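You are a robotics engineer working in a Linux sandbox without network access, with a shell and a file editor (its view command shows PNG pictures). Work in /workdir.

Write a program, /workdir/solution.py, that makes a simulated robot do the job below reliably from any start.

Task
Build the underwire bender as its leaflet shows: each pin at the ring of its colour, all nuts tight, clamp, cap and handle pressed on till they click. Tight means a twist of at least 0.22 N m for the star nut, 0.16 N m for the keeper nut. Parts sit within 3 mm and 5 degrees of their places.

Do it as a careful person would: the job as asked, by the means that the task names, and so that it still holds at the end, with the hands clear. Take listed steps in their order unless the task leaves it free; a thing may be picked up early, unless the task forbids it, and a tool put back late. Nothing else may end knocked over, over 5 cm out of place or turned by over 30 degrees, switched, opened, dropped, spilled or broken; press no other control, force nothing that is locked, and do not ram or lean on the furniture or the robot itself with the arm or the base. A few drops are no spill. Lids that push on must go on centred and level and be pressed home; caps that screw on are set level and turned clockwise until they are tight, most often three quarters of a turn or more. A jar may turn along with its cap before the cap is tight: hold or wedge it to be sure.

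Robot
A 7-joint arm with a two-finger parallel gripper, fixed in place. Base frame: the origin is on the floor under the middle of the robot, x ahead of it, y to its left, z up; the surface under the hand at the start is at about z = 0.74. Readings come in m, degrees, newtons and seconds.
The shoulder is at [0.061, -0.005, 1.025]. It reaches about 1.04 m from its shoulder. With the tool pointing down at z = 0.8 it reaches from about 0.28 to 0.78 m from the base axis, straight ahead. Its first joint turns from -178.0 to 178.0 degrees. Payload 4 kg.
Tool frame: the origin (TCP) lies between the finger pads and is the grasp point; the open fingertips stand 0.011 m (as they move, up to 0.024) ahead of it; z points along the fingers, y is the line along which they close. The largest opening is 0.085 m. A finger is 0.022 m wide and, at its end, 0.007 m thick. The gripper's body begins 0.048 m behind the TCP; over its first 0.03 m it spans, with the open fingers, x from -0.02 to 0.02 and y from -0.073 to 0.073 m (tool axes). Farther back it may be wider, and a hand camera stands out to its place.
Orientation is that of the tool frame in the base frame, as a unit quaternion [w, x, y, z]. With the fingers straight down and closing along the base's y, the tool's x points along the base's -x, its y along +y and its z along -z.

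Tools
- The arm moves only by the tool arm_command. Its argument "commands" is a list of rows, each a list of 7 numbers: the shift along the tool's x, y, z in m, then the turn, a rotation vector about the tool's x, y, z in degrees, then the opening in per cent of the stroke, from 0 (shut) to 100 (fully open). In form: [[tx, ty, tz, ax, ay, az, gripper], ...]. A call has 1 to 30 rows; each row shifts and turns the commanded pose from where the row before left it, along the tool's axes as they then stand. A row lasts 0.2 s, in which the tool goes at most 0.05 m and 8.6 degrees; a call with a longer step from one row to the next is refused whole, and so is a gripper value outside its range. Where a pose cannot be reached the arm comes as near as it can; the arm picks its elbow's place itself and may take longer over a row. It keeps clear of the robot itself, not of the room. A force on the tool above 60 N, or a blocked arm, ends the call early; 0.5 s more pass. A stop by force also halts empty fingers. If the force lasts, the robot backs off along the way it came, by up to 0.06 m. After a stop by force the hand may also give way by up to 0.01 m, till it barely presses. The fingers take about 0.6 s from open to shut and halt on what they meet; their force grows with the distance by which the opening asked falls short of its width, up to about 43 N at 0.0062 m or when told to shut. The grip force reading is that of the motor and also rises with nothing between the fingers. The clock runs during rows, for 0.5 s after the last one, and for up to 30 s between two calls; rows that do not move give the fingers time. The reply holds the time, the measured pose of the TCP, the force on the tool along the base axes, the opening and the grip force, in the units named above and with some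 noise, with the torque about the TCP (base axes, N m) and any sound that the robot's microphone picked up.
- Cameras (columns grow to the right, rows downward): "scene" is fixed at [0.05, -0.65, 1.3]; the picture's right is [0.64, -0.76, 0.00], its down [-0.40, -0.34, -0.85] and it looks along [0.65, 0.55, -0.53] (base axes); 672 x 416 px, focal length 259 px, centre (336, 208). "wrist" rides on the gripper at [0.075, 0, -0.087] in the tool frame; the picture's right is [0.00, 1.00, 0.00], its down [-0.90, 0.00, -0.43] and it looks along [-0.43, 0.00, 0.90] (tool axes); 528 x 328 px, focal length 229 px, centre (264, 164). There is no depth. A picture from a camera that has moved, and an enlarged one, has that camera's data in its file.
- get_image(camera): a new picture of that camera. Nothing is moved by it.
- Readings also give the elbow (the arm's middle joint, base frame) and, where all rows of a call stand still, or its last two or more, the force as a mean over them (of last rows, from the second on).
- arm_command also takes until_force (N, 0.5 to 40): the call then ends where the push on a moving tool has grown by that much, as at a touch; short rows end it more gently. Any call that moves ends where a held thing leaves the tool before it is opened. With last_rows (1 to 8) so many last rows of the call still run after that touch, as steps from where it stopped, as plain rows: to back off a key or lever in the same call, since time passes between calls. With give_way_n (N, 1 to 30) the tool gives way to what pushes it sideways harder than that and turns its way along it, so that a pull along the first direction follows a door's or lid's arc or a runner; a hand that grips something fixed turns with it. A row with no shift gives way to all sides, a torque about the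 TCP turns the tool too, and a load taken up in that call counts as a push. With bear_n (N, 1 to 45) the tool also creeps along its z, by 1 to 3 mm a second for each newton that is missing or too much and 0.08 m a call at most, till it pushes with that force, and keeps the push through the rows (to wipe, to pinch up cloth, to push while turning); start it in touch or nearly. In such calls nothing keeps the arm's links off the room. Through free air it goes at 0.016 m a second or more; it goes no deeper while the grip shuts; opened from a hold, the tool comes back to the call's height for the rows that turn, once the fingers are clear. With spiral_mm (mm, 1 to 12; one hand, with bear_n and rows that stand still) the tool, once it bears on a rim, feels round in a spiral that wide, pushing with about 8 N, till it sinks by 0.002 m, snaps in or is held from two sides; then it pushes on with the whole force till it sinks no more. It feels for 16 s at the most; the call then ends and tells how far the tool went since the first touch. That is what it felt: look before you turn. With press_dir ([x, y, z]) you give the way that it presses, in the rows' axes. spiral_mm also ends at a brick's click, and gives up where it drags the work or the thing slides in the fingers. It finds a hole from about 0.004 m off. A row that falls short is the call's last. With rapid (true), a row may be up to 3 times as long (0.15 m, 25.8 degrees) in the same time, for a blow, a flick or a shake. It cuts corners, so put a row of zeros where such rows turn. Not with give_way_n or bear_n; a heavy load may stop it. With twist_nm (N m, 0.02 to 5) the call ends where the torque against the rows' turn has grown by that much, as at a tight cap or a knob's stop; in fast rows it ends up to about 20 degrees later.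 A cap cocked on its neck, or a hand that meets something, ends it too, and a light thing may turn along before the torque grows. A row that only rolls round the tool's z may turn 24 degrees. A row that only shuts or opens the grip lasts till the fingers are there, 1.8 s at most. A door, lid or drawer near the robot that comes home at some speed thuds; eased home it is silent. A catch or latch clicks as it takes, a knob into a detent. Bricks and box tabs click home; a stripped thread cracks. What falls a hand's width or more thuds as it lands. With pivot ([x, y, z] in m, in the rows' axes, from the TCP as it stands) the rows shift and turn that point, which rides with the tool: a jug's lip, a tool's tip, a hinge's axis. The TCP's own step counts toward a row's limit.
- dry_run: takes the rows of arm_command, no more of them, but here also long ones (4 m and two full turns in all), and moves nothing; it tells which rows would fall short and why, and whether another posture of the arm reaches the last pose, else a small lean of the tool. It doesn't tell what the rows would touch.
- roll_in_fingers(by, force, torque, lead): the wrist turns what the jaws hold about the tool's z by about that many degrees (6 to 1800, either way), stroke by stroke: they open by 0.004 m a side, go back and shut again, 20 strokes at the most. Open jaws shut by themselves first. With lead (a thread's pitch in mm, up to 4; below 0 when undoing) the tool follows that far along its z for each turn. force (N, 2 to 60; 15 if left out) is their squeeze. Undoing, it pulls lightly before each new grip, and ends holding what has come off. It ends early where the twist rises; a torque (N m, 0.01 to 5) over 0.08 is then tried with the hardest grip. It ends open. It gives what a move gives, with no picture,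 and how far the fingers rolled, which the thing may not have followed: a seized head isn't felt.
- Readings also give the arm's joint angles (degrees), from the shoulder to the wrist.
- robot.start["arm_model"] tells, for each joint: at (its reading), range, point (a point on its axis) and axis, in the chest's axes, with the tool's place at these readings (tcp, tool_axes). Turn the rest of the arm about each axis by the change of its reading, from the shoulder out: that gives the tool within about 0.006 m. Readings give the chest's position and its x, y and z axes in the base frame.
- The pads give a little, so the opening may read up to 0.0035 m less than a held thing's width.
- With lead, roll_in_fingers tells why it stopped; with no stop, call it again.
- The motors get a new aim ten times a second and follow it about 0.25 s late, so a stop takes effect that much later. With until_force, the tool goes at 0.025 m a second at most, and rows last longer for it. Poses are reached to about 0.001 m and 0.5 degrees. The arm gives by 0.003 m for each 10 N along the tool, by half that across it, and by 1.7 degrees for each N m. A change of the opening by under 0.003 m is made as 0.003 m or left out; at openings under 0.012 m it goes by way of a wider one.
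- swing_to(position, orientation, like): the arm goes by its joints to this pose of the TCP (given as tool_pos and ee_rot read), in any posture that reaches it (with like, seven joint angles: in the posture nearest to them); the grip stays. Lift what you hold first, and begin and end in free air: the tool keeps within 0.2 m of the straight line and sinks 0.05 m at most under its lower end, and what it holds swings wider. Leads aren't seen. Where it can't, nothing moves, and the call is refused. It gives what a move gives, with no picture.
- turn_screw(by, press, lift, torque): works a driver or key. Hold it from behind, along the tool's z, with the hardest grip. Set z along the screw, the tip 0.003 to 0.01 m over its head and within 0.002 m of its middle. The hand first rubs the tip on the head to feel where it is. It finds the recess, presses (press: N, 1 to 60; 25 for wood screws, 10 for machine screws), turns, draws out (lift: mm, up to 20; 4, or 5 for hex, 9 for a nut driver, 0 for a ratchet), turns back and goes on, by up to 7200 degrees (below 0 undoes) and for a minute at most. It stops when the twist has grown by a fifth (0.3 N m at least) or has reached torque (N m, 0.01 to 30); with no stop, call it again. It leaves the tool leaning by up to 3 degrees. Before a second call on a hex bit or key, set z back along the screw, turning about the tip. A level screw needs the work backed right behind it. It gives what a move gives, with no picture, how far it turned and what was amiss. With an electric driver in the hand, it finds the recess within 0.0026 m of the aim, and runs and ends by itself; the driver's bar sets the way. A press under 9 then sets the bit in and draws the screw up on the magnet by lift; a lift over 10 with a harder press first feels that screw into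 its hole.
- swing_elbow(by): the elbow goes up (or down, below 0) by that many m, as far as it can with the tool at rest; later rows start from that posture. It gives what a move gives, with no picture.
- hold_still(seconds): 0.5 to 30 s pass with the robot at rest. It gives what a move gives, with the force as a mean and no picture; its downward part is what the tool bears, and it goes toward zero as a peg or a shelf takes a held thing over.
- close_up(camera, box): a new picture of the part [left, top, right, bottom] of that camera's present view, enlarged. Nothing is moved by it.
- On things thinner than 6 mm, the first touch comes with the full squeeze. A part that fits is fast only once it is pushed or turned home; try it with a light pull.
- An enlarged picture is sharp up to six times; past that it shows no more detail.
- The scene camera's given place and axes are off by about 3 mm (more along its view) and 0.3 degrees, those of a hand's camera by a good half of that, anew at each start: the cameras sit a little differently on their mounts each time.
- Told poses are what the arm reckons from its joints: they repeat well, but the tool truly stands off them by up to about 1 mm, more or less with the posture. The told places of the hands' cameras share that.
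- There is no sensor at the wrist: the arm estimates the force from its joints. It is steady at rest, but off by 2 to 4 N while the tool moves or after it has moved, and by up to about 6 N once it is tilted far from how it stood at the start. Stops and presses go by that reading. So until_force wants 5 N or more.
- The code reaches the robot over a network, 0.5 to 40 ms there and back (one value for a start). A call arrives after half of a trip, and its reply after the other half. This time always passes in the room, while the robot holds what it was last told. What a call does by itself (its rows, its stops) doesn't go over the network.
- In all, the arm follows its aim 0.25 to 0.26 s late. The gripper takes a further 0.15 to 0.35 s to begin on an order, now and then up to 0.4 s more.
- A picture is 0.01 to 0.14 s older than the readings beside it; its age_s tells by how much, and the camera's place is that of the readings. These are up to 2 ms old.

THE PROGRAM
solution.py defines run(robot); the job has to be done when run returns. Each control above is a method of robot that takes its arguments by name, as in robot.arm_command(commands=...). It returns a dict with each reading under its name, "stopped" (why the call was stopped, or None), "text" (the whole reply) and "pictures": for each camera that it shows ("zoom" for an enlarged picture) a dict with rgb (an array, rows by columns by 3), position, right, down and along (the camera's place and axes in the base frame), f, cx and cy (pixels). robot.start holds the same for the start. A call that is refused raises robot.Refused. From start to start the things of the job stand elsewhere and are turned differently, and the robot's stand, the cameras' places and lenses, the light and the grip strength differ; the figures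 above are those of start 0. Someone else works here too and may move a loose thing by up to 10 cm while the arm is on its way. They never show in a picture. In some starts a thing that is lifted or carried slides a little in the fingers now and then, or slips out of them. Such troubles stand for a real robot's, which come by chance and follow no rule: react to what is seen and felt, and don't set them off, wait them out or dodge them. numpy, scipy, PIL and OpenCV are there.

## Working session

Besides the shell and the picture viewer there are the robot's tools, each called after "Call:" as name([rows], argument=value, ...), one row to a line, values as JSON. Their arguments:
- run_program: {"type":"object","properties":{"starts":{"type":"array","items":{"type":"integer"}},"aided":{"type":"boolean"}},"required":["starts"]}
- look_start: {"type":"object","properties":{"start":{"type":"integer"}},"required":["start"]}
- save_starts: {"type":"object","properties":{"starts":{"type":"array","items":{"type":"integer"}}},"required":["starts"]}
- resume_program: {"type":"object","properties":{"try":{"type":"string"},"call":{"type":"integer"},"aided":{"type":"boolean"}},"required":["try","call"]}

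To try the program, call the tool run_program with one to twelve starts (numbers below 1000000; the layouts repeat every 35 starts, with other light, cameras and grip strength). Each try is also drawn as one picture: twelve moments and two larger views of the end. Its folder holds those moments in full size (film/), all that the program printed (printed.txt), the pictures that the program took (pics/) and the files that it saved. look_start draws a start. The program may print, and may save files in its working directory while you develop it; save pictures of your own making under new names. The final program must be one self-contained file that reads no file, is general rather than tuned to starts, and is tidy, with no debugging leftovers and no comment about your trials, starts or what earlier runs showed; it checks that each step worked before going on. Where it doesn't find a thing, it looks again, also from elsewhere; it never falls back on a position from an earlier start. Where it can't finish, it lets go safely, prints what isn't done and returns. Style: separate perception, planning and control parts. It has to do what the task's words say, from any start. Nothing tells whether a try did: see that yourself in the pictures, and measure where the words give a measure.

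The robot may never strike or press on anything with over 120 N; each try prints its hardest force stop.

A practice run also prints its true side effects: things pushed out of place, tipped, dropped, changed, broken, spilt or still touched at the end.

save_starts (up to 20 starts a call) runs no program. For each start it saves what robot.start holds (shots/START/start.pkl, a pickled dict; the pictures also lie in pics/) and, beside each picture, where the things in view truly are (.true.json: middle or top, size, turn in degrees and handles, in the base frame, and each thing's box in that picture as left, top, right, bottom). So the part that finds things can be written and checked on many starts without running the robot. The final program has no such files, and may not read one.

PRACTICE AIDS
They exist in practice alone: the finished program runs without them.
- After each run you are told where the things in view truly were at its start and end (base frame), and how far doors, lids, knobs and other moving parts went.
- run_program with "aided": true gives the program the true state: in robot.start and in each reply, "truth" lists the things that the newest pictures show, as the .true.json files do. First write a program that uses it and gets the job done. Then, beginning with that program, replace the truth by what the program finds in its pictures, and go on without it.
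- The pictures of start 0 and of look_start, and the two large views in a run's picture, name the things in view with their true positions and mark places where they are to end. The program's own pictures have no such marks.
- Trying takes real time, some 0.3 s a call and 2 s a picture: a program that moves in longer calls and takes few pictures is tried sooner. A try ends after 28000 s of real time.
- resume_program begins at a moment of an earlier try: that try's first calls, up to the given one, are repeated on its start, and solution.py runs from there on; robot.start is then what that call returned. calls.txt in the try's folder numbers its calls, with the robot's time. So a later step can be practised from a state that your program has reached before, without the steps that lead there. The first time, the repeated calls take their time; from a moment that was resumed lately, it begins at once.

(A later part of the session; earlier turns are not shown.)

```bash
cd /workdir && cat src/d_scene.py
```

```text
CLOSE_SLACK = 2.0       # gloss makes colours less sure from close by


def tint_of(rgb, white):
    """Lightness, redness and yellowness of colours, against the colour of the bench."""
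    tones = np.sqrt((rgb + 4.0) / (np.asarray(white, np.float32) + 4.0))
    red, green, blue = tones[..., 0], tones[..., 1], tones[..., 2]
    lightness = (red + green + blue) / 3.0
    return np.stack([lightness, (red - green) / (lightness + 0.3), ((red + green) / 2.0 - blue) / (lightness + 0.3)], -1)


def likeness(tints, wanted, slack=1.0):
    """From 0 to 1: how well colours match an entry of TINTS, whose leeways the slack widens.

    Dark things take on some of the hue of what they mirror.
    """
    lightness, leeway, *hue = wanted
    hue_leeway = 0.009 + 0.25 * np.hypot(*hue) + 0.25 * max(0.64 - lightness, 0.0)
    misfit = ((tints[..., 0] - lightness) / leeway) ** 2 + ((tints[..., 1:] - hue) ** 2).sum(-1) / hue_leeway ** 2
    return np.exp(-0.5 * misfit / slack ** 2).astype(np.float32)


def bare(tints):
    """1 for the colours of the bench top and of the tape on it, in light or shade."""
    plain = (np.hypot(tints[..., 1], tints[..., 2]) < 0.035) & (tints[..., 0] > 0.62)
    return (plain | (likeness(tints, TAPE_TINT) > 0.3)).astype(np.float32)


def bench_colour(views, plate):
    """The usual colour of the bench top round the plate."""
    x, y = np.mgrid[-0.4:0.4:0.01, -0.2:0.1:0.01].reshape(2, -1)
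    points = np.column_stack([x, y, np.full(len(x), -PLATE_THICKNESS)])
    points = carry(plate, points[((points < PLATE.box[0] - 0.02) | (points > PLATE.box[1] + 0.02))[:, :2].any(1)])
    return np.median(np.vstack([sample(view.rgb, view.project(points[view.shows(points)])) for view in views]), 0)


def colour_support(views, white, name, pose, slack):
    """How well the visible surface of a part at that pose has the part's colour."""
    shape, found = SHAPES[name], []
    for view in views:
        points = shape.spots[~shape.blocks(shape.spots, carry(inverse(pose), view.eye), 0.8 * MM)]
        points = carry(pose, points)
        pixels = view.project(points[view.shows(points)])
        found.append(likeness(tint_of(sample(view.smooth, pixels), white), TINTS[name], slack))
    found = np.concatenate(found)
    return float(found.sum() / (len(found) + 10.0))


def attitudes(name, tumbled):
    """Poses in which a thing may rest on a level floor, with its middle over the origin; a stop pin may stand in a hole."""
    shape, rotations = SHAPES[name], [np.eye(3)]
    if name == "leaflet":
        return [frame(3.5 * MM * UP, turn("x", 90.0 - LEAFLET_LEAN))]
    if shape.is_round and (tumbled or shape.size[2] > 2.0 * shape.size[0]):
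        rotations.append(turn("y", 90.0))
    if tumbled and name not in REVERSIBLE:
        rotations.append(turn("y", 180.0))
    poses = [frame(-(rotation @ shape.middle) + np.abs(rotation[2]) @ shape.size / 2.0 * UP, rotation) for rotation in rotations]
    return poses * tumbled + [frame(-SHANK_LENGTH * UP)] if name in STOP_PINS else poses


def resting_freedom(shape, pose, spread):
    """How a resting part's pose may differ from a guess: level things stay level, lying ones may lean."""
    if shape.is_round and abs(pose[2, 2]) > 0.9:
        return on_bench(spread, 0.0, 0.6 * MM)
    if shape.is_round:
        return on_bench(spread, 6.0, spread) + freedoms(turns=[8.0 * unit(np.cross(pose[:3, 2], UP))])
    return on_bench(spread, 4.0, 0.6 * MM)


def plan_outline(shape, rest, step):
    """Points and tangents of the edges that a resting thing shows from above, at their commonest height."""
    points, tangents = shape.edges(carry(inverse(rest), 10.0 * UP), step)
    points, tangents = carry(rest, points), tangents @ rest[:3, :3].T
    beside = cKDTree(points[:, :2]).query_ball_point(points[:, :2], 1.5 * MM + step)
    topmost = np.array([points[others, 2].max() for others in beside]) < points[:, 2] + 3.0 * MM
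    near = (np.abs(points[:, 2, None] - points[:, 2]) < 3.0 * MM) & topmost & (points[:, 2] < points[:, 2].min() + 0.1)
    main = near[near.sum(1).argmax()]
    return points[main], tangents[main]


@dataclass(eq=False)
class Sighting:
    score: float
    name: str
    pose: np.ndarray

    @property
    def middle(self):
        return carry(self.pose, SHAPES[self.name].middle)


def rate(views, white, name, pose, freedom=None, reach=3.0, slack=1.0):
    """A guess fitted to the pictures and rated by its edges and its colour."""
    shape = SHAPES[name]
    views = [view for view in views if view.shows(carry(pose, shape.spots[:20])).any()]
    if not views:
        return Sighting(0.0, name, pose)
    pose = align(views, shape, pose, freedom or resting_freedom(shape, pose, 3.0 * MM), reach)
    return Sighting(edge_support(views, shape, pose) * colour_support(views, white, name, pose, slack) ** 0.5, name, pose)


def refine(view, white, name, pose):
    """A resting part's pose from a close picture; it may have rolled or turned a little."""
    def best(shifts, yaws):
        guesses = [nudged(pose, np.array([x, y, 0.0, 0.0, 0.0, np.radians(yaw)]), carry(pose, SHAPES[name].middle))
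                   for x in shifts for y in shifts for yaw in yaws]
        return max((rate([view], white, name, guess, on_bench(3.0 * MM, 3.0, 0.4 * MM), 10.0, CLOSE_SLACK) for guess in guesses),
                   key=lambda seen: seen.score)

    seen = best([0.0], [0.0])
    return seen if seen.score > 0.6 else best((0.0, -4.0 * MM, 4.0 * MM), (0.0, -8.0, 8.0) if abs(pose[2, 2]) < 0.9 else [0.0])


class Finder:
    """Looks for things of known shape and colour in a few views of a patch of the bench."""

    def __init__(self, views, bench, low, high, close=False):
        self.views, self.bench, self.close = views, bench, close
        self.charts = [Chart(bench.origin, low, high, cell / (1 + close)) for cell in (1.5 * MM, 3.0 * MM)]
        self.tints = [tint_of(view.smooth, bench.white) for view in views]
        self.slack, self.known = CLOSE_SLACK if close else 1.0, {}

    def colour(self, chart, test, level):
        """From 0 to 1 for each cell: whether all views pass a test of their tints at that height."""
        layers = (chart.lay(view, np.log1p(8.0 * test(tints)), level) for view, tints in zip(self.views, self.tints))
        return np.expm1(chart.merge(self.views, layers, level, 0.001)) / 8.0

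    def _guesses(self, name, rest, floor, count):
        """Poses at which the outline and the colour of a thing seen from above match best."""
        shape, rest = SHAPES[name], shifted(rest, floor * UP)
        chart = self.charts[int(shape.size.max() > 0.06)]
        room = self.bench.room(chart, floor)
        if not room.any():
            return []
        chart = chart.around(room, 0.03 + shape.size.max() / 2.0) if floor else chart
        points, tangents = plan_outline(shape, rest, chart.cell / 2.0)
        level, body = points[:, 2].mean(), carry(rest, shape.spots)
        grain = chart.grain(self.views, level)
        colour = self.colour(chart, lambda tints: likeness(tints, TINTS[name], self.slack), level - 2.0 * MM)
        turns = 1 if shape.is_round and abs(rest[2, 2]) > 0.9 else int(4.5 * np.abs(points[:, :2]).max() / chart.cell)
        best, yaws = np.zeros(chart.size[::-1], np.float32), np.zeros(chart.size[::-1], np.float32)
        for yaw in np.arange(turns) * 360.0 / turns:
            rotation = turn("z", yaw)
            score = 0.1 + answer(grain, stencil(points @ rotation.T, tangents @ rotation.T, chart.cell))
            score *= 0.05 + np.maximum(cv2.filter2D(colour, -1, footprint(body @ rotation.T, chart.cell)), 0.0)
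            yaws[score > best] = yaw
            best = np.maximum(best, score)
        leeway = int(max(0.2 * shape.size.max() * bool(floor), 3.0 * MM) / chart.cell)
        best *= ndimage.binary_dilation(self.bench.room(chart, floor), iterations=leeway)
        return [frame(chart.points(cell), chart.origin[:3, :3] @ turn("z", yaws[cell[::-1]])) @ rest
                for cell in peaks(best, count, 5)]

    def _rate(self, name, pose, freedom):
        return rate(self.views, self.bench.white, name, pose, freedom, 8.0 if self.close else 3.0, self.slack)

    def _resting(self, name, floor, tumbled):
        """Sightings of a thing that rests squarely at that height over the bench."""
        shape, rise = SHAPES[name], freedoms([3.0 * MM * UP] * (tumbled and floor not in (0.0, PLATE_THICKNESS)))
        count = 2 if self.close or rise else 12 if name in LOOK_ALIKES + ("leaflet",) else 5
        guesses = [guess for rest in attitudes(name, tumbled) for guess in self._guesses(name, rest, floor, count)]
        guesses += [nudged(guess, np.array([0.0, 0.0, 0.0, 0.0, 0.0, np.pi]), carry(guess, shape.middle))
                    for guess in guesses if abs(guess[2, 2]) < 0.3 and name not in REVERSIBLE]
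        return [self._rate(name, guess, resting_freedom(shape, guess, 3.0 * MM) + rise) for guess in guesses]

    def _tipped(self, sighting):
        """The sighting, or a clearly better one nearby in which the thing leans on something."""
        half, best, chance = SHAPES[sighting.name].size / 2.0, sighting, np.random.default_rng(0)
        swings = np.minimum(np.degrees(8.0 * MM / np.maximum(np.roll(half, 1), np.roll(half, 2))), 25.0)
        for scale in np.geomspace(1.0, 0.3, 40):
            freedom = np.array(freedoms(3.0 * MM * np.eye(3), (best.pose[:3, :3] * swings).T))
            guess = nudged(best.pose, scale * chance.normal(size=6) @ freedom, best.middle)
            best = max(best, self._rate(best.name, guess, list(0.6 * freedom)), key=lambda seen: seen.score)
        return best if best.score > 1.08 * sighting.score else sighting

    def sightings(self, name, tumbled, hint=None):
        """Where a thing may be: as the kit is laid out or, if it may have tumbled, anyhow and on anything."""
        if name not in self.known:
            floors = (0.0, *LEDGES) if tumbled else (RACK_HEIGHT * (name in STOP_PINS),)
            found = [seen for floor in floors for seen in self._resting(name, floor, tumbled)]
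            if hint is not None:
                found.append(self._rate(name, hint, on_bench(3.0 * MM, 3.0, 2.0 * MM)))
            found.sort(key=lambda seen: -seen.score - self.bench.plausible(seen))
            if name in PINCHES:
                tippable = [seen for seen in found if tumbled or abs(seen.pose[2, 2]) < 0.3]
                found += [self._tipped(seen) for seen in tippable[:1 + tumbled]]
            self.known[name] = found
        return self.known[name]

    def rule_out(self, name, place):
        self.known[name] = [seen for seen in self.known[name] if np.linalg.norm((seen.middle - place)[:2]) > 12.0 * MM]

    def bench_top(self):
        """Corners of the area that has the bench's colour."""
        chart = self.charts[1]
        plain = ndimage.binary_opening(self.colour(chart, bare, 0.0) > 0.5, iterations=2)
        return chart.points(cv2.convexHull(np.argwhere(plain)[:, ::-1].astype(np.int32))[:, 0])

    def clutter(self):
        """Points on whatever stands on the bench and is none of the known things.

        A column is solid up to the height at which some view sees past it, to the bench or to a known thing.
        """
        chart, behind = self.charts[1], []
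        for view, tints in zip(self.views, self.tints):
            mask = bare(tints)
            for points in (part.points for part in self.bench.located()):
                points = points[carry(inverse(view.pose), points)[:, 2] > 0.02]
                if len(points):
                    outline = cv2.convexHull(np.round(view.project(points)).astype(np.int32))
                    cv2.fillConvexPoly(mask, outline, 1.0)
                    cv2.polylines(mask, [outline], True, 1.0, 7)
            behind.append(cv2.medianBlur(mask, 5) * view.clear)
        solid = ndimage.binary_erosion(self.bench.room(chart, 0.0), iterations=2, border_value=1)
        found = []
        for level in np.arange(4.0 * MM, 0.15, 5.0 * MM):
            seen = sum(chart.lay(view, view.clear, level) > 0.99 for view in self.views)
            free = sum(chart.lay(view, mask, level) > 0.5 for view, mask in zip(self.views, behind))
            above = solid & (free == 0) & (seen > 0)
            shell = solid & ~ndimage.binary_erosion(above) if found else above & False
            found.append(chart.points(np.argwhere(shell)[:, ::-1], level - 5.0 * MM))
            solid = above
        tall = np.argwhere(solid)[:, ::-1]
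        return np.vstack(found + [chart.points(tall, level) for level in np.arange(0.145, 0.25, 0.02)])


class Bench:
    """What is known of the bench and of the things on it."""
    SURE = 0.28

    def __init__(self, plate):
        self.base = Part("base plate", plate, seated=True)
        self.parts = [self.base, Part("leaflet"), Part("pin rack")] + [Part(step.name) for step in STEPS]
        self.white, self.top, self.rings = None, None, {}
        self.clutter, self.mistakes = np.empty((0, 3)), []

    @property
    def plate(self):
        return self.base.pose

    @property
    def origin(self):
        return shifted(self.plate, -PLATE_THICKNESS * UP)

    @property
    def z(self):
        return self.origin[2, 3]

    def located(self):
        return [part for part in self.parts if part.pose is not None]

    def loose(self, name):
        return [part for part in self.parts if part.name == name and not part.seated]

    def seated(self, name):
        return next(part for part in self.parts if part.name == name and part.seated)

    def seat(self, step):
        """The pose in which a step's part belongs."""
        base = self.plate if step.carrier is None else self.seated(step.carrier).pose
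        return base @ frame((np.array(step.seat) + (*self.rings.get(step.name, (0.0, 0.0)), 0.0)) * MM)

    def obstacles(self, without=None):
        return np.vstack([self.clutter, *[part.points for part in self.located() if part is not without]])

    def room(self, chart, floor):
        """The cells of a chart at which a thing could rest at about that height: on the bench top or on a known thing."""
        room = np.zeros(chart.size[::-1], np.uint8)
        if floor == 0.0:
            chart.fill(room, self.top, 1)
        for part in self.located():
            points = part.points
            if floor:
                points = points[np.abs(points[:, 2] - self.z - floor) < 5.5 * MM]
                points = points[~part.shape.contains(carry(inverse(part.pose), points + 3.0 * MM * UP), 0.0)]
            if len(points):
                chart.fill(room, points, int(floor > 0.0))
        return room > 0

    def screen(self, view, without=None):
        """Tells a view which known things may hide others."""
        view.screens[1:] = [(part.shape, part.pose) for part in self.located() if part is not without]
        return view

    def plausible(self, sighting):
        """A sighting's score, lowered where the thing is unlikely to be; 0 off the bench, in the air or inside a known thing."""
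        shape, middle = SHAPES[sighting.name], sighting.middle
        points, under = carry(sighting.pose, shape.spots), carry(sighting.pose, shape.surface[::3]) - 5.0 * MM * UP
        if sighting.name in PINCHES and self.inset(middle) < 0.0:
            return 0.0
        borne = sighting.name not in PINCHES or under[:, 2].min() < self.z + 2.0 * MM
        for other in self.located():
            back = inverse(other.pose)
            if other.shape.contains(carry(back, points), MM).mean() > 0.15 or np.linalg.norm(other.middle - middle) < 10.0 * MM:
                return 0.0
            borne = borne or other.shape.contains(carry(back, under), 0.0).any()
        doubts = sum(name == sighting.name and np.linalg.norm(place - middle) < 8.0 * MM for name, place in self.mistakes)
        was_found = all(part.last_seen is not None for part in self.loose(sighting.name) if part.pose is None)
        doubts += was_found and np.any(np.linalg.norm(self.clutter - middle, axis=1) < 10.0 * MM)
        reach = np.interp(carry(inverse(self.plate), middle)[0], (-0.53, -0.46, 0.42, 0.47), (0.6, 1.0, 1.0, 0.6))
        return sighting.score * borne * reach * 0.7 ** doubts

    def inset(self, point):
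        """How far inside the edge of the bench top a point lies."""
        return cv2.pointPolygonTest(self.top[:, :2].astype(np.float32), (float(point[0]), float(point[1])), True)

    def find_missing(self, finder, tumbled):
        """Looks for all things whose place is unknown, the most striking ones first."""
        for names in [[name] for name in TINTS if name not in LOOK_ALIKES] + [LOOK_ALIKES]:
            missing = [part for part in self.parts if part.name in names and part.pose is None]
            for view in finder.views:
                self.screen(view)
            found = [seen for name in sorted({part.name for part in missing})
                     for seen in finder.sightings(name, tumbled and name in PINCHES)]
            while missing:
                found = [sighting for sighting in found if any(part.name == sighting.name for part in missing)]
                best = max(found, key=self.plausible, default=None)
                if best is None or self.plausible(best) < self.SURE:
                    break
                part = next(part for part in missing if part.name == best.name)
                part.pose, part.doubtful = best.pose, tumbled
                missing.remove(part)
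                if len(self.clutter):
                    self.clutter = self.clutter[cKDTree(part.points[:, :2]).query(self.clutter[:, :2])[0] > 12.0 * MM]

    def recheck(self, views):
        """Forgets the place of each loose thing that the views should show there and don't."""
        for part in self.located():
            if part.seated or part.name == "leaflet":
                continue
            spots = carry(part.pose, part.shape.spots[:40])
            showing = [view for view in views if self.screen(view, part).shows(spots).mean() > 0.8
                       and unit(view.eye - part.middle)[2] > 0.75]
            if len(showing) > 1:
                seen = rate(showing, self.white, part.name, part.pose, slack=1.5)
                part.last_seen, part.pose = part.middle, seen.pose if seen.score > self.SURE else None

    def find_rings(self, views):
        """Notes at which of the plate's holes the ring of each stop pin's colour is painted."""
        redness = []
        for hole in STOP_HOLES:
            points = carry(self.plate, np.column_stack([arc(*hole, 7.5), np.zeros(49)]) * MM)
            colours = [sample(view.smooth, view.project(points[view.shows(points)])) for view in views]
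            redness.append(np.median(tint_of(np.vstack(colours), self.white)[:, 1]))
        for name in STOP_PINS:
            match = np.array(redness) / TINTS[name][2]
            if match.max() < 0.4:
                raise Trouble(f"the ring for the {name} is not in sight")
            self.rings[name] = STOP_HOLES[match.argmax()]


def fit_hold(view, shape, hold):
    """A held part's pose in the tool frame, which may have slid along the pads, and how well the picture bears it out."""
    x, y, z = view.tool[:3, :3].T

    def fitted(guess, slide):
        pose = view.tool @ guess
        turns = [3.0 * y, 0.5 * x] + [2.0 * pose[:3, 2]] * (not shape.is_round)
        pose = align([view], shape, pose, freedoms([2.0 * MM * x, 0.7 * MM * y, slide * z], turns), 6.0)
        return inverse(view.tool) @ pose, edge_support([view], shape, pose)

    steady, free = fitted(hold, 0.1 * MM), fitted(hold, 2.0 * MM)
    if steady[1] < 0.55:
        slides = itertools.product(np.arange(-6.0, 7.0, 3.0) * MM, np.arange(-3.0, 10.0, 3.0) * MM, np.radians([-10.0, 0.0, 10.0]))
        guesses = [nudged(hold, np.array([dx, 0.0, dz, 0.0, tilt, 0.0]), fingertip(view.opening) * UP) for dx, dz, tilt in slides]
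        free = max([free] + [fitted(guess, 2.0 * MM) for guess in guesses], key=lambda fit: fit[1])
    slid = np.linalg.norm(carry(free[0], shape.middle) - carry(steady[0], shape.middle)) > 1.6 * MM
    return free if slid and free[1] > steady[1] + 0.03 else steady
```

```bash
cd /workdir && cat src/e_plan.py src/f_grasp.py
```

```text
# ======================================================================== planning

def tool_rotation(azimuth, tilt=0.0, roll=0.0):
    """Fingers down with the camera toward the azimuth; a positive tilt leans the fingers that way."""
    return turn("z", azimuth) @ turn("y", -tilt) @ turn("x", 180.0 + roll)


def tool_angles(pose):
    azimuth, pitch, roll = Rotation.from_matrix(pose[:3, :3] @ turn("x", 180.0)).as_euler("ZYX", degrees=True)
    return np.array([azimuth, -pitch, roll])


class Reach:
    """The arm's kinematics in its elbow-up posture."""

    def __init__(self, start):
        chest = frame(start["chest position"], np.array(start["chest axes"]).T)
        points = carry(chest, start["arm_model"]["point"])
        self.shoulder = np.array([*points[0, :2], points[1, 2]])
        self.upper, self.fore = np.linalg.norm(points[3] - points[1]), np.linalg.norm(points[5] - points[3])
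        self.hand = np.linalg.norm(carry(chest, start["arm_model"]["tcp"]) - points[5])

    def bearing(self, point):
        return np.degrees(np.arctan2(point[1] - self.shoulder[1], point[0] - self.shoulder[0]))

    def radius(self, point):
        return np.linalg.norm(np.asarray(point)[..., :2] - self.shoulder[:2], axis=-1)

    def joints(self, poses):
        """Joint angles for an array of tool poses; the elbow's is negative where they are too far."""
        poses = np.asarray(poses)
        wrist = poses[:, :3, 3] - self.hand * poses[:, :3, 2] - self.shoulder
        span, a, b = np.linalg.norm(wrist, axis=1), self.upper, self.fore
        base = np.arctan2(wrist[:, 1], wrist[:, 0])
        elbow = np.arccos(np.clip((span ** 2 - a * a - b * b) / (2 * a * b), -1.0, 1.0))
        shoulder = np.arccos(wrist[:, 2] / span) - np.arctan2(b * np.sin(elbow), a + b * np.cos(elbow))
        forearm = Rotation.from_euler("ZY", np.column_stack([base, shoulder + elbow])).as_matrix()
        rest = forearm.transpose(0, 2, 1) @ poses[:, :3, :3] @ turn("z", 180.0)
        return np.degrees(np.column_stack([
            base, shoulder, 0.0 * base, np.where(span < a + b, elbow, -1.0), -np.arctan2(rest[:, 1, 2], rest[:, 0, 2]),
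            np.arccos(np.clip(rest[:, 2, 2], -1.0, 1.0)), -np.arctan2(rest[:, 2, 1], -rest[:, 2, 0])]))

    def slack(self, poses):
        """Degrees left to the nearest joint limit or singular posture."""
        q = self.joints(poses)
        return np.min([170.0 - np.abs(q[:, 0]), q[:, 1] - 6.0, q[:, 3] - 14.0, 141.0 - q[:, 3], 105.0 - np.abs(q[:, 4]),
                       q[:, 5] - 12.0, 114.0 - q[:, 5], 158.0 - np.abs(q[:, 6])], axis=0)

    def at_radius(self, point, radius):
        """The point moved toward or away from the arm's base."""
        return point + (radius - self.radius(point)) * unit((point - self.shoulder) * (1.0, 1.0, 0.0))

    def blend(self, start, goal):
        """Poses along a line that bows round the base; the wrist turns the way that stays inside its range."""
        ends = [tool_angles(pose) for pose in (start, goal)]
        for angles, pose in zip(ends, (start, goal)):
            bearing = self.bearing(pose[:3, 3])
            angles[0] = bearing + wrapped(angles[0] - bearing)
        way, least = goal[:3, 3] - start[:3, 3], min(self.radius(start[:3, 3]), self.radius(goal[:3, 3]), 0.42)
        count = int(max(np.linalg.norm(way) / 0.02, np.linalg.norm(ends[1] - ends[0]) / 4.0)) + 1
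        poses = []
        for share in np.arange(1, count + 1) / count:
            point = start[:3, 3] + share * way
            angles = ends[0] + share * (ends[1] - ends[0])
            poses.append(frame(self.at_radius(point, max(self.radius(point), least)), tool_rotation(*angles)))
        return poses


FINGER_GAP = 4.0 * MM
HOVER = 50.0 * MM
TILTS = (0, 10, -10, 20, -20, 30, -30, 35, -35, 40, -40, 45, -45, 50, 55)


def hand_boxes(*openings):
    """Rows of (low corner, high corner) in the tool frame."""
    boxes = np.array([box for opening in openings for box in finger_boxes(opening)] + BODY_BOXES) * MM
    return np.stack([boxes[:, 0::2], boxes[:, 1::2]], 1)


def opening_for(pinch):
    return min(pinch.width * MM + 2.0 * FINGER_GAP, STROKE)


def pinch_boxes(pinch):
    """The room that the hand needs to shut on a part or to let it go."""
    return hand_boxes(pinch.width * MM, opening_for(pinch))


def load_box(shape, hold):
    points = carry(hold, shape.surface)
    return np.array([[points.min(0), points.max(0)]])


def spans(tool, boxes):
    """Lowest and highest coordinates of each box in the base frame."""
    middles, halves = carry(tool, boxes.mean(1)), (boxes[:, 1] - boxes[:, 0]) / 2.0 @ np.abs(tool[:3, :3]).T
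    return middles - halves, middles + halves


def clearance(tool, boxes, points, limit, above=-np.inf):
    """Least distance, up to the limit, from the boxes to those points that stand above a height."""
    low, high = spans(tool, boxes)
    least, most = low.min(0) - limit, high.max(0) + limit
    points = points[points[:, 2] > max(least[2], above)]
    points = points[((points > least) & (points < most)).all(1)]
    local, found = carry(inverse(tool), points).astype(np.float32), limit
    for box, bottom in zip(boxes.astype(np.float32), low[:, 2]):
        near = local[points[:, 2] > bottom - limit]
        if len(near):
            gaps = np.maximum(np.maximum(box[0] - near, near - box[1]), 0.0)
            found = min(found, float(np.sqrt(np.einsum("ij,ij->i", gaps, gaps).min())))
    return found


def pinches_of(part, makeshift):
    """A part's pinches. A round one on its side can also be taken by its ends or, as a makeshift, askew."""
    shape, found = part.shape, list(PINCHES[part.name])
    if shape.is_round and abs(part.pose[2, 2]) < 0.6:
        found.append(Pinch(tuple(shape.middle / MM), shape.size[2] / MM, 0.0, (0, 0, 1), cost=15.0))
        for azimuth in range(0, 180, 15) if makeshift else []:
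            across, aside, _ = turn("z", azimuth).T @ part.pose[:3, :3]
            offsets = shape.surface - shape.middle
            extent = offsets[np.abs(offsets @ aside) < PAD_HALF_WIDTH] @ across
            middle = shape.middle + (extent.min() + extent.max()) / 2.0 * across
            found.append(Pinch(tuple(middle / MM), np.ptp(extent) / MM, 0.0, tuple(across), cost=60.0))
    return found


def closing_lines(pinch, pose):
    """The directions, none of them steep, along which the jaws meet the faces squarely."""
    if pinch.across is None and abs(pose[2, 2]) > 0.96:
        return [turn("z", azimuth)[:, 1] for azimuth in range(0, 360, 10)]
    across = unit(np.cross(pose[:3, 2], UP)) if pinch.across is None else pose[:3, :3] @ pinch.across
    across = unit(across * (1.0, 1.0, abs(across[2]) > 0.15))
    return [across, -across] if abs(across[2]) < 0.6 else []


def pinch_poses(pinch, shape, pose, line, tilts, deepest=1.0):
    """The tool's poses for a pinch: the pads cover the faces and stay off whatever the part rests on."""
    point, tip, depth = carry(pose, np.array(pinch.point) * MM), fingertip(pinch.width * MM), pinch.depth * MM
    ahead = unit(np.cross(line, UP))
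    axes = np.column_stack([ahead, line, np.cross(ahead, line)])
    if pose[2, 2] < 0.96:
        depth = min(((point - carry(pose, shape.surface)) @ axes[:, 2]).max() - 1.5 * MM, 12.0 * MM)
    poses = []
    for tilt in tilts:
        rotation = tool_rotation(0.0, tilt)
        anchor = rotation @ (-PAD_HALF_WIDTH * np.clip(tilt / 50.0, -1.0, 1.0), 0.0, tip)
        lowest = rotation @ (-PAD_HALF_WIDTH * np.sign(tilt), 0.0, tip)
        poses.append(frame(point - axes @ (anchor[0], 0.0, min(depth, deepest) + lowest[2]), axes @ rotation))
    return poses


def settled(shape, pose, floor):
    """The pose that a part takes when it is let go nearly upright or nearly lying."""
    excess = np.radians(lean_of(pose) - 90.0 * round(lean_of(pose) / 90.0))
    pose = nudged(pose, np.array([0.0, 0.0, 0.0, *(excess * unit(np.cross(pose[:3, 2], UP)))]), carry(pose, shape.middle))
    return shifted(pose, (floor - carry(pose, shape.surface)[:, 2].min()) * UP)


def squared_up(hold, pinch):
    """A part's pose in the tool frame once the closing pads have centred and squared it."""
    point = carry(hold, np.array(pinch.point) * MM)
    if pinch.across is None:
        axis = hold[:3, 2]
        step = np.cross(axis, unit(axis * (1.0, 0.0, 1.0)))
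    else:
        across = unit(hold[:3, :3] @ pinch.across)
        step = np.cross(across, (0.0, np.sign(across[1]), 0.0))
    return nudged(hold, np.array([0.0, -point[1], 0.0, *step]), point)


@dataclass
class Move:
    """A way to take a part and to set it down."""
    pinch: Pinch
    pick: np.ndarray
    hold: np.ndarray
    place: np.ndarray
    cost: float
    placing: callable       # gives (cost, place) for a pinch and a hold

    @property
    def opening(self):
        return opening_for(self.pinch)


class Planner:
    """Chooses grasps, places and routes that the arm can reach and that keep the hand clear."""
    AMPLE, LEAST, ROUTE_GAP, CARRY_HEIGHT = 9.0 * MM, 1.5 * MM, 14.0 * MM, 26.0 * MM

    def __init__(self, reach, bench):
        self.reach, self.bench = reach, bench

    def posture_costs(self, tools, rise):
        """What each pose costs the arm, there and that much higher up."""
        tools = np.array(tools)
        raised = tools.copy()
        raised[:, 2, 3] += rise
        slack = np.minimum(self.reach.slack(tools), self.reach.slack(raised))
        lean = np.degrees(np.arccos(np.clip(-tools[:, 2, 2], -1.0, 1.0)))
        wrist = self.reach.joints(tools)[:, 6]
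        costs = (lean / 12.0) ** 2 + (wrist / 100.0) ** 2 + 0.02 * np.maximum(16.0 - slack, 0.0) ** 2
        return np.where(slack > 0.0, costs, np.inf)

    def crowding(self, tool, boxes, points):
        """What the hand's nearness to other things costs at a grasp."""
        bottoms = spans(tool, boxes)[0][:, 2]
        pads, body = bottoms[:-len(BODY_BOXES)].min(), bottoms[-len(BODY_BOXES):].min()
        gap = clearance(tool, boxes, points, self.AMPLE, min(pads, body - 2.0 * self.AMPLE))
        if pads < self.bench.z + 0.3 * MM or body < self.bench.z + 2.0 * self.AMPLE or gap < self.LEAST:
            return np.inf
        return 0.5 * ((self.AMPLE - gap) / MM) ** 2

    def cheapest(self, tools, costs, boxes, points):
        best = (np.inf, None)
        for index in np.argsort(costs):
            if costs[index] >= best[0]:
                break
            total = costs[index] + self.crowding(tools[index], boxes, points)
            if total < best[0]:
                best = (total, tools[index])
        return best

    def grasps(self, part, makeshift=False):
        """(cost, pinch, tool pose) of the grasps within reach, the cheapest first; makeshifts may be off centre."""
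        depths = [(0.0, 1.0)] + [(8.0, 3.5 * MM)] * bool(part.pose[2, 2] < 0.96)
        found = [(pinch.cost + cost, pinch, tool) for pinch in pinches_of(part, makeshift)
                 for line in closing_lines(pinch, part.pose) for cost, deepest in depths for tool in pinch_poses(pinch, part.shape, part.pose, line, TILTS, deepest)]
        found += [(cost + 40.0, pinch, shifted(tool, aside * unit(np.cross(tool[:3, 1], UP)))) for cost, pinch, tool in found
                  if makeshift and tool[2, 2] < -0.9 for aside in (-6.0 * MM, 6.0 * MM)]
        efforts = self.posture_costs([tool for _, _, tool in found], HOVER) if found else []
        return sorted(((cost + effort, pinch, tool) for effort, (cost, pinch, tool) in zip(efforts, found) if effort < np.inf),
                      key=lambda grasp: grasp[0])

    def seating(self, part, seat, rise, most_lean, pinch, hold):
        """(cost, tool pose) of the best way to bring a held part to its seat; where no lean is allowed, in line with the hand."""
        if most_lean == 0.0 and np.linalg.norm(hold[:2, 3]) > 1.8 * MM:
            return np.inf, None
        spins = range(0, 360, 10) if part.is_round else [0]
        tools = np.array([seat @ flat(0, 0, 0, spin) for spin in spins]) @ inverse(hold)
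        costs = self.posture_costs(tools, rise)
        costs[(-tools[:, 2, 2] < np.cos(np.radians(most_lean + 0.5))) | (np.abs(tools[:, 2, 1]) > 0.1)] = np.inf
        return self.cheapest(tools, costs, pinch_boxes(pinch), self.bench.obstacles(part))

    def parking(self, part, berths, lean, pinch, hold):
        """(cost, tool pose) of the best way to leave a held part in one of the berths, upright (lean 0) or lying (90).

        A squat part may be let go a little askew and a little over the bench; it drops into place by itself.
        """
        shape, boxes, tools, costs = part.shape, pinch_boxes(pinch), [], []
        leeway = 0.4 * abs(np.degrees(np.arctan2(shape.size[0], shape.size[2])) - lean) if part.is_round else 3.0
        excess = (np.degrees(np.arctan2(hold[0, 2], -hold[2, 2])) + 2.5) % 5.0 - 2.5
        for tilt in np.arange(min(TILTS), max(TILTS) + 1.0, 5.0) + excess:
            tool = frame(rotation=tool_rotation(0.0, tilt))
            tool = flat(0.0, 0.0, 0.0, -heading((tool @ hold)[:3, 2]) if lean else 0.0) @ tool
            askew, bottom = abs(lean_of(tool @ hold) - lean), carry(tool @ hold, shape.surface)[:, 2].min()
            drop = max(bottom + MM - spans(tool, boxes[:-len(BODY_BOXES)])[0][:, 2].min(), 0.0)
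            if askew <= leeway and drop < 6.0 * MM:
                tool = shifted(tool, np.append(-carry(tool @ hold, shape.middle)[:2], drop - bottom))
                tools += [berth @ tool for _, berth in berths]
                costs += [cost + 15.0 * (askew / leeway) ** 2 + 0.5 * (drop / MM) ** 2 for cost, berth in berths]
        if not tools:
            return np.inf, None
        return self.cheapest(tools, costs + self.posture_costs(tools, HOVER), boxes, self.bench.obstacles(part))

    def move(self, part, placing, makeshift=False):
        """The cheapest way to take a part and to set it down, or None."""
        points, own = self.bench.obstacles(part), part.points
        best, known = Move(None, None, None, None, np.inf, placing), {}
        for cost, pinch, tool in self.grasps(part, makeshift):
            if cost >= best.cost:
                break
            hold = squared_up(inverse(tool) @ part.pose, pinch)
            key = (pinch, *np.round(hold[:3, 2:] if part.is_round else hold[:3], 3).ravel())
            if cost + known.get(key, (0.0,))[0] >= best.cost:
                continue
            cost += self.crowding(tool, pinch_boxes(pinch), points)
            if cost < best.cost and clearance(tool, hand_boxes(opening_for(pinch)), own, MM) >= 0.8 * MM:
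                known[key] = known.get(key) or placing(pinch, hold)
                if cost + known[key][0] < best.cost:
                    best = Move(pinch, tool, hold, known[key][1], cost + known[key][0], placing)
        return best if best.cost < np.inf else None

    def spots(self, part, near):
        """(cost, point) of a few free places on the bench where the arm works at ease."""
        grid = np.mgrid[-0.36:0.36:0.012, -0.24:0.12:0.012].reshape(2, -1).T
        points = carry(self.bench.origin, np.column_stack([grid, np.zeros(len(grid))]))
        inside = [self.bench.inset(point) for point in points]
        planned = [carry(self.bench.seat(step), SHAPES[step.name].surface) for step in STEPS if step.carrier is None]
        room = cKDTree(np.vstack([self.bench.obstacles(part), *planned])[:, :2]).query(points[:, :2], distance_upper_bound=0.2)[0]
        room = np.minimum(np.minimum(room, inside), 0.2) - part.shape.size.max() / 2.0
        costs = (np.maximum(0.045 - room, 0.0) / 0.01) ** 2 + np.linalg.norm(points - near, axis=1) / 0.2
        costs += (np.maximum(np.abs(self.reach.radius(points) - 0.5) - 0.08, 0.0) / 0.02) ** 2
        costs[room < 0.012] = np.inf
        found = []
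        while len(found) < 4 and costs.min() < np.inf:
            index = costs.argmin()
            found.append((costs[index], points[index]))
            costs[np.linalg.norm(points - points[index], axis=1) < 0.06] = np.inf
        return found

    def parkings(self, part, near, may_stand):
        """Ways to leave a part on a free place, the better first: upright, then lying ready to be stood up.

        A berth is a frame on the bench; the top end of a part that lies in it points along its x.
        """
        berths = [(cost, flat(*spot, yaw)) for cost, spot in self.spots(part, near) for yaw in range(0, 360, 10)]
        if may_stand:
            yield partial(self.parking, part, berths, 0.0)
        if part.is_round:
            pinch, points, rest = PINCHES[part.name][0], self.bench.obstacles(part), attitudes(part.name, True)[1]
            tool, = pinch_poses(pinch, part.shape, rest, np.array([0.0, -1.0, 0.0]), [50.0])
            tools = [berth @ tool for _, berth in berths]
            efforts = [effort if effort == np.inf else effort + self.crowding(tool, pinch_boxes(pinch), points)
                       for effort, tool in zip(self.posture_costs(tools, HOVER), tools)]
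            berths = [(cost + min(effort, 60.0), berth) for (cost, berth), effort in zip(berths, efforts)]
            yield partial(self.parking, part, berths, 90.0)

    def _ease(self, part, points):
        """The cost of the best grasp of a part among these obstacles."""
        best = np.inf
        for cost, pinch, tool in self.grasps(part):
            if cost >= best:
                break
            best = min(best, cost + self.crowding(tool, pinch_boxes(pinch), points))
        return best

    def neighbours(self, points, within):
        """(distance, part) of the loose parts of the kit that lie so near to some points, the nearest first."""
        tree = cKDTree(points[:, :2])
        found = [(tree.query(part.points[:, :2], distance_upper_bound=within)[0].min(), part)
                 for part in self.bench.located() if part.name in PINCHES and not part.seated]
        return sorted((pair for pair in found if pair[0] < within), key=lambda pair: pair[0])

    def shut_in(self, step):
        """The loose parts that would be hard to get at once the step is done."""
        added = carry(self.bench.seat(step), SHAPES[step.name].surface)
        found = []
        for distance, part in self.neighbours(added, 0.07):
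            points = self.bench.obstacles(part)
            if part.name != step.name and (distance < 4.0 * MM or self._ease(part, np.vstack([points, added]))
                                           > max(self._ease(part, points) + 6.0, 18.0)):
                found.append(part)
        return found

    def staging(self, part):
        """A move that leaves a part easier to take, or None; a pin is only stood on its tip if it stands already."""
        placings = self.parkings(part, part.middle, part.name not in PINS or lean_of(part.pose) < 10.0)
        return next(filter(None, (self.move(part, placing, makeshift=True) for placing in placings)), None)

    def pressing(self, part):
        """A tool pose that sets the shut fingertips on top of a part, or None."""
        top = carry(part.pose, part.shape.box[1] * UP)
        rotations = [tool_rotation(azimuth, tilt) for azimuth in range(0, 360, 10) for tilt in (0, 10, -10, 20)]
        tools = [frame(top - fingertip(0.0) * rotation[:, 2], rotation) for rotation in rotations]
        return self.cheapest(tools, self.posture_costs(tools, HOVER), hand_boxes(0.0), self.bench.obstacles(part))[1]

    def viewpoints(self, spot, height, count):
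        """Up to so many tool poses from which the camera looks at a spot from about that height, each from another side."""
        tools, costs = [], []
        for slant, swerve, drop in itertools.product(range(-35, 45, 5), range(-120, 121, 30), (0.0, 0.04, -0.04)):
            rotation = tool_rotation(yaw_of(self.bench.plate) + 90.0 + swerve, CAMERA_TILT + slant)
            along = rotation @ MOUNT[:3, 2]
            tools.append(frame(spot + along * (height - drop) / along[2] - rotation @ MOUNT[:3, 3], rotation))
            costs.append((slant / 15.0) ** 2 + (swerve / 30.0) ** 2 + abs(drop - 0.005) / 0.04)
        costs, sights = np.where(self.reach.slack(tools) > 8.0, costs, np.inf), np.array(tools)[:, :3, :3] @ MOUNT[:3, 2]
        boxes, points, found = hand_boxes(STROKE), self.bench.obstacles(), []
        while len(found) < count and costs.min() < np.inf:
            index = costs.argmin()
            costs[index] = np.inf
            if clearance(tools[index], boxes, points, 0.025) >= 0.025 and spans(tools[index], boxes)[0][:, 2].min() > self.bench.z + 0.03:
                found.append(tools[index])
                costs += 60.0 * np.exp(-(np.linalg.norm(sights - sights[index], axis=1) / 0.3) ** 2)
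        return found

    def _way_out(self, end, level, pull, upright):
        """Two poses: straight up toward a level as far as the arm goes, then on that level, drawn in and perhaps upright."""
        steps = [shifted(end, share * (level - end[2, 3]) * UP) for share in np.linspace(0.0, 1.0, 6)]
        slack = self.reach.slack(steps)
        above = steps[np.flatnonzero(slack >= min(slack[0], 0.0) - 2.0)[-1]]
        radius = self.reach.radius(end[:3, 3])
        point = self.reach.at_radius(steps[-1][:3, 3], max(radius - pull, min(radius + pull, 0.45)))
        return above, frame(point, tool_rotation(tool_angles(end)[0]) if upright else end[:3, :3])

    def route(self, start, goal, boxes, low=False):
        """Waypoints up, across and down, as straight as keeps the hand and its load clear; a low route follows the ground."""
        points, least_slack = self.bench.obstacles(), min(0.0, self.reach.slack([start, goal]).min()) - 4.0
        hang = min(spans(frame(rotation=end[:3, :3]), boxes)[0][:, 2].min() for end in (start, goal))
        lowest = max(start[2, 3], goal[2, 3], self.bench.z + self.ROUTE_GAP - hang)
        ways = itertools.product((0.0, 0.015, 0.03, 0.05, 0.08, 0.12, 0.2), (0.0, 0.05, 0.1, 0.2), (False, True))
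        for rise, pull, upright in sorted(ways, key=lambda way: way[0] + 0.7 * way[1] + 0.03 * way[2]):
            out, back = (self._way_out(end, lowest + rise, pull, upright) for end in (start, goal))
            corners = [*out, *back[::-1]]
            path = corners[:1] + [pose for a, b in zip(corners, corners[1:])
                                  if not np.allclose(a, b) for pose in self.reach.blend(a, b)]
            if self.reach.slack(path).min() > least_slack and self._is_clear(path, boxes, points):
                return [*(self._sagged([start, *path, goal], boxes, points) if low else path), goal]
        raise Trouble("there is no clear way for the hand")

    def _sagged(self, path, boxes, points):
        """The path between its ends, lowered wherever there is room, so that a part which slips has not far to fall."""
        heights = np.array([tool[2, 3] for tool in path])
        for index, tool in enumerate(path[1:-1], 1):
            drops = np.arange(0.0, spans(tool, boxes)[0][:, 2].min() - self.bench.z - self.CARRY_HEIGHT, 8.0 * MM)[1:]
            lowered = (shifted(tool, -drop * UP) for drop in drops)
            for pose in itertools.takewhile(lambda pose: clearance(pose, boxes, points, self.ROUTE_GAP) >= self.ROUTE_GAP
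                                            and self.reach.slack([pose])[0] > 0.0, lowered):
                heights[index] = pose[2, 3]
        run = np.cumsum([0.0] + [np.linalg.norm((b - a)[:2, 3]) + 0.001 * gap_between(a, b)[1] for a, b in zip(path, path[1:])])
        heights = (heights - np.maximum(np.abs(run[:, None] - run) - 0.015, 0.0)).max(1)
        return [shifted(tool, min(height - tool[2, 3], 0.0) * UP) for tool, height in zip(path[1:-1], heights[1:-1])]

    def _is_clear(self, path, boxes, points):
        """Whether a path keeps its distance; it may begin and end nearer to things than that."""
        ends = [(end[:3, 3], clearance(end, boxes, points, self.ROUTE_GAP)) for end in (path[0], path[-1])]
        for tool in path:
            wanted = min(max(gap - MM, 3.0 * MM) + 0.1 * np.linalg.norm(tool[:3, 3] - place) for place, gap in ends)
            wanted = min(wanted, self.ROUTE_GAP)
            if clearance(tool, boxes, points, wanted) < wanted or spans(tool, boxes)[0][:, 2].min() < self.bench.z + 8.0 * MM:
                return False
        return True
```

```bash
cd /workdir && cat src/g_control.py
```

```text
# ======================================================================== control

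class Arm:
    """The robot's controls, in terms of tool poses in the base frame."""
    ROW_TURN, ROWS = 8.2, 30

    def __init__(self, robot):
        self.robot, self.reach = robot, Reach(robot.start)
        self.mount, self.opening, self.clicks = MOUNT, STROKE, 0
        self._read(robot.start)
        self.aim = self.pose
        picture = robot.start["pictures"]["wrist"]
        self.focal, self.frame_size = picture["f"], np.array(picture["rgb"].shape[1::-1], float)

    def _read(self, reply):
        w, x, y, z = reply["ee_rot"]
        self.pose = frame(reply["tool_pos"], Rotation.from_quat([x, y, z, w]).as_matrix())
        self.width, self.force, self.twist = reply["grip_width"], np.array(reply["force"]), reply["moment"][2]
        self.joints, self.stopped = reply["joint angles"], reply["stopped"]
        self.clicks += any(word in str(reply.get("heard")) for word in ("snap", "click"))

    def call(self, control, **arguments):
        try:
            reply = getattr(self.robot, control)(**arguments)
        except self.robot.Refused as refusal:
            raise Trouble(f"{control} was refused: {refusal}") from refusal
        if "tool_pos" in reply:
            self._read(reply)
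        return reply

    @property
    def holding(self):
        return self.opening == 0.0 and self.width > 2.0 * MM

    @property
    def row_shift(self):
        """The longest step; parts are carried gently."""
        return 0.025 if self.holding else 0.045

    def _row(self, shift=(0.0, 0.0, 0.0), rotation=(0.0, 0.0, 0.0)):
        return [float(value) for value in (*shift, *rotation, 100.0 * self.opening / STROKE)]

    def _rows(self, waypoints):
        """Rows through the waypoints, with the pose that each leads to; short hops are joined."""
        rows, at = [], self.aim
        for index, goal in enumerate(waypoints):
            if len(waypoints) > index + 1 and self._on_the_way(at, goal, waypoints[index + 1]):
                continue
            distance, angle = gap_between(at, goal)
            count = max(int(np.ceil(max(distance / self.row_shift, angle / self.ROW_TURN))), 1)
            shift = (goal[:3, 3] - at[:3, 3]) / count
            rotation = Rotation.from_matrix(at[:3, :3].T @ goal[:3, :3]).as_rotvec() / count
            for _ in range(count):
                row = self._row(at[:3, :3].T @ shift, np.degrees(rotation))
                at = frame(at[:3, 3] + shift, at[:3, :3] @ cv2.Rodrigues(rotation)[0])
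                rows.append((row, at))
        return rows

    def _on_the_way(self, at, via, goal):
        distance, angle = gap_between(at, goal)
        detour = gap_between(at, via)[0] + gap_between(via, goal)[0] - distance
        return distance < self.row_shift and angle < self.ROW_TURN and detour < 0.1 * MM

    def _off_aim(self, distance, angle):
        return np.any(np.greater(gap_between(self.aim, self.pose), (distance, angle)))

    def follow(self, waypoints, rest=0, **options):
        """Moves through the waypoints and rests for so many rows; tells whether it came to the end of them."""
        rows = self._rows(waypoints)
        rows += [(self._row(), rows[-1][1])] * rest
        for first in range(0, len(rows), self.ROWS):
            batch = rows[first:first + self.ROWS]
            reply = self.call("arm_command", commands=[row for row, _ in batch], **options)
            self.aim = batch[-1][1]
            if not self.stopped and any(key.startswith("out of reach") for key in reply) and self._off_aim(3.0 * MM, 2.0):
                self.stopped = "out of reach"
            if self.stopped:
                self.aim = self.pose
                return False
        return True

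    def glide(self, waypoints, rest=3):
        """A move through free air, after which the reckoned aim is trimmed to the readings."""
        went = self.follow(waypoints, rest)
        if went and self._off_aim(8.0 * MM, 5.0):
            self.call("hold_still", seconds=1.0)
        arrived = went and not self._off_aim(8.0 * MM, 5.0)
        if not arrived or (rest and self._off_aim(1.2 * MM, 0.8)):
            self.aim = self.pose
        if not arrived:
            raise Trouble(f"a free move fell short ({self.stopped or 'it lags'})")

    def rise(self, height):
        self.glide([shifted(self.aim, height * UP)], rest=0)

    def trim(self, goal):
        """Takes out the small level offset that a move leaves."""
        for _ in range(3):
            offset = (goal[:3, 3] - self.pose[:3, 3]) * (1.0, 1.0, 0.0)
            if np.linalg.norm(offset) < 0.35 * MM:
                return
            self.glide([shifted(self.aim, offset)], rest=2)

    def feel_down(self, z, force):
        """Goes straight down to a height or till it touches; gives how far above that height it ends."""
        self.follow([shifted(self.aim, (z - self.pose[2, 3]) * UP)], until_force=force)
        return self.pose[2, 3] - z

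    def spiral(self, width):
        """Feels round for a hole, bearing straight down."""
        down = [float(value) for value in -self.pose[2, :3]]
        self.call("arm_command", commands=[self._row()] * 5, bear_n=10.0, spiral_mm=width / MM, press_dir=down)
        self.aim = self.pose

    def push_till_click(self, most):
        """Bears down harder and harder, till something clicks or up to that force, and eases off."""
        before, idle = self.clicks, self.force[2]
        for _ in range(20):
            went = self.follow([shifted(self.aim, -2.2 * MM * UP)], rest=2)
            if not went or self.clicks > before or self.force[2] - min(idle, 3.0) > most:
                break
        self.follow([shifted(self.aim, (self.pose[2, 3] + 2.0 * MM - self.aim[2, 3]) * UP)], rest=1)

    def roll(self, degrees, lead, torque):
        """Turns a nut stroke by stroke and ends open; tells whether the torque was reached."""
        self.call("roll_in_fingers", by=float(degrees), lead=lead, torque=torque)
        self.aim, self.opening = self.pose, self.width
        return "rose to the torque" in str(self.stopped)

    def _twist_after(self, degrees):
        """Turns about the tool's axis and gives the mean of a few readings of the torque about the vertical."""
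        self.follow([self.aim @ flat(0.0, 0.0, 0.0, degrees)], rest=2)
        return np.mean([self.twist] + [self.call("hold_still", seconds=0.5)["moment"][2] for _ in range(2)])

    def wring(self, least, most):
        """A last, slow stroke on a nut with the hardest grip, till the fingers slip or the torque is the most allowed.

        Tells whether the torque rose over the least; it is measured against a stroke with open fingers.
        """
        opening, peak = self.opening, 0.0
        self.glide([self.aim @ flat(0.0, 0.0, 0.0, -60.0)], rest=0)
        idle = np.mean([self._twist_after(5.0) for _ in range(3)])
        self.grip(0.0)
        for _ in range(10):
            twist = self._twist_after(5.0) - idle
            peak = max(peak, twist)
            if peak > most or (peak > 1.4 * least and twist < peak - least):
                break
        self.grip(opening)
        return peak > least

    def grip(self, opening):
        self.opening = float(np.clip(opening, 0.0, STROKE))
        self.call("arm_command", commands=[self._row()])

    def unwind(self):
        """Turns the last joint back to the middle of its range."""
        self.glide([self.aim @ flat(0.0, 0.0, 0.0, share * self.joints[6]) for share in (0.25, 0.5, 0.75, 1.0)], rest=0)

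    def ease_posture(self, bench_origin):
        """Brings the elbow up and the wrist back to where the planner takes them to be."""
        _, shoulder, swivel, _, forearm, wrist, hand = self.joints
        if shoulder < -10.0 or abs(swivel) > 60.0 or abs(forearm) > 140.0 or wrist < 0.0 or abs(hand) > 168.0:
            self.stand_by(self.reach.bearing(bench_origin[:3, 3]), bench_origin[2, 3])
        elif abs(swivel) > 20.0:
            self.call("swing_elbow", by=0.3)

    def stand_by(self, bearing, floor):
        """Goes up and takes an easy posture, looking down from high over the bench."""
        place = self.reach.shoulder + turn("z", bearing) @ (0.42, 0.0, 0.0)
        pose = frame((*place[:2], floor + 0.36), tool_rotation(bearing, CAMERA_TILT))
        self.follow([shifted(self.aim, max(pose[2, 3] - self.aim[2, 3], 0.0) * UP)])
        x, y, z, w = Rotation.from_matrix(pose[:3, :3]).as_quat().tolist()
        self.call("swing_to", position=pose[:3, 3].tolist(), orientation=[w, x, y, z],
                  like=self.reach.joints([pose])[0].tolist())
        self.aim = self.pose

    def look(self, point=None, span=None):
        """A wrist picture; with a point and a span (m), enlarged to show that much around it."""
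        zoom, size = 1.0, self.frame_size
        if span is not None:
            local = carry(inverse(self.pose @ self.mount), point)
            zoom = float(np.clip(size[1] * local[2] / (self.focal * span), 1.0, 6.0))
        if zoom > 1.1:
            half = size / zoom / 2.0
            middle = np.clip(size / 2.0 + self.focal * local[:2] / local[2], half, size - half)
            picture = self.call("close_up", camera="wrist", box=[*(middle - half).tolist(), *(middle + half).tolist()])
            return View(picture["pictures"]["zoom"], self.pose, self.mount, self.width)
        return View(self.call("get_image", camera="wrist")["pictures"]["wrist"], self.pose, self.mount, self.width)
```

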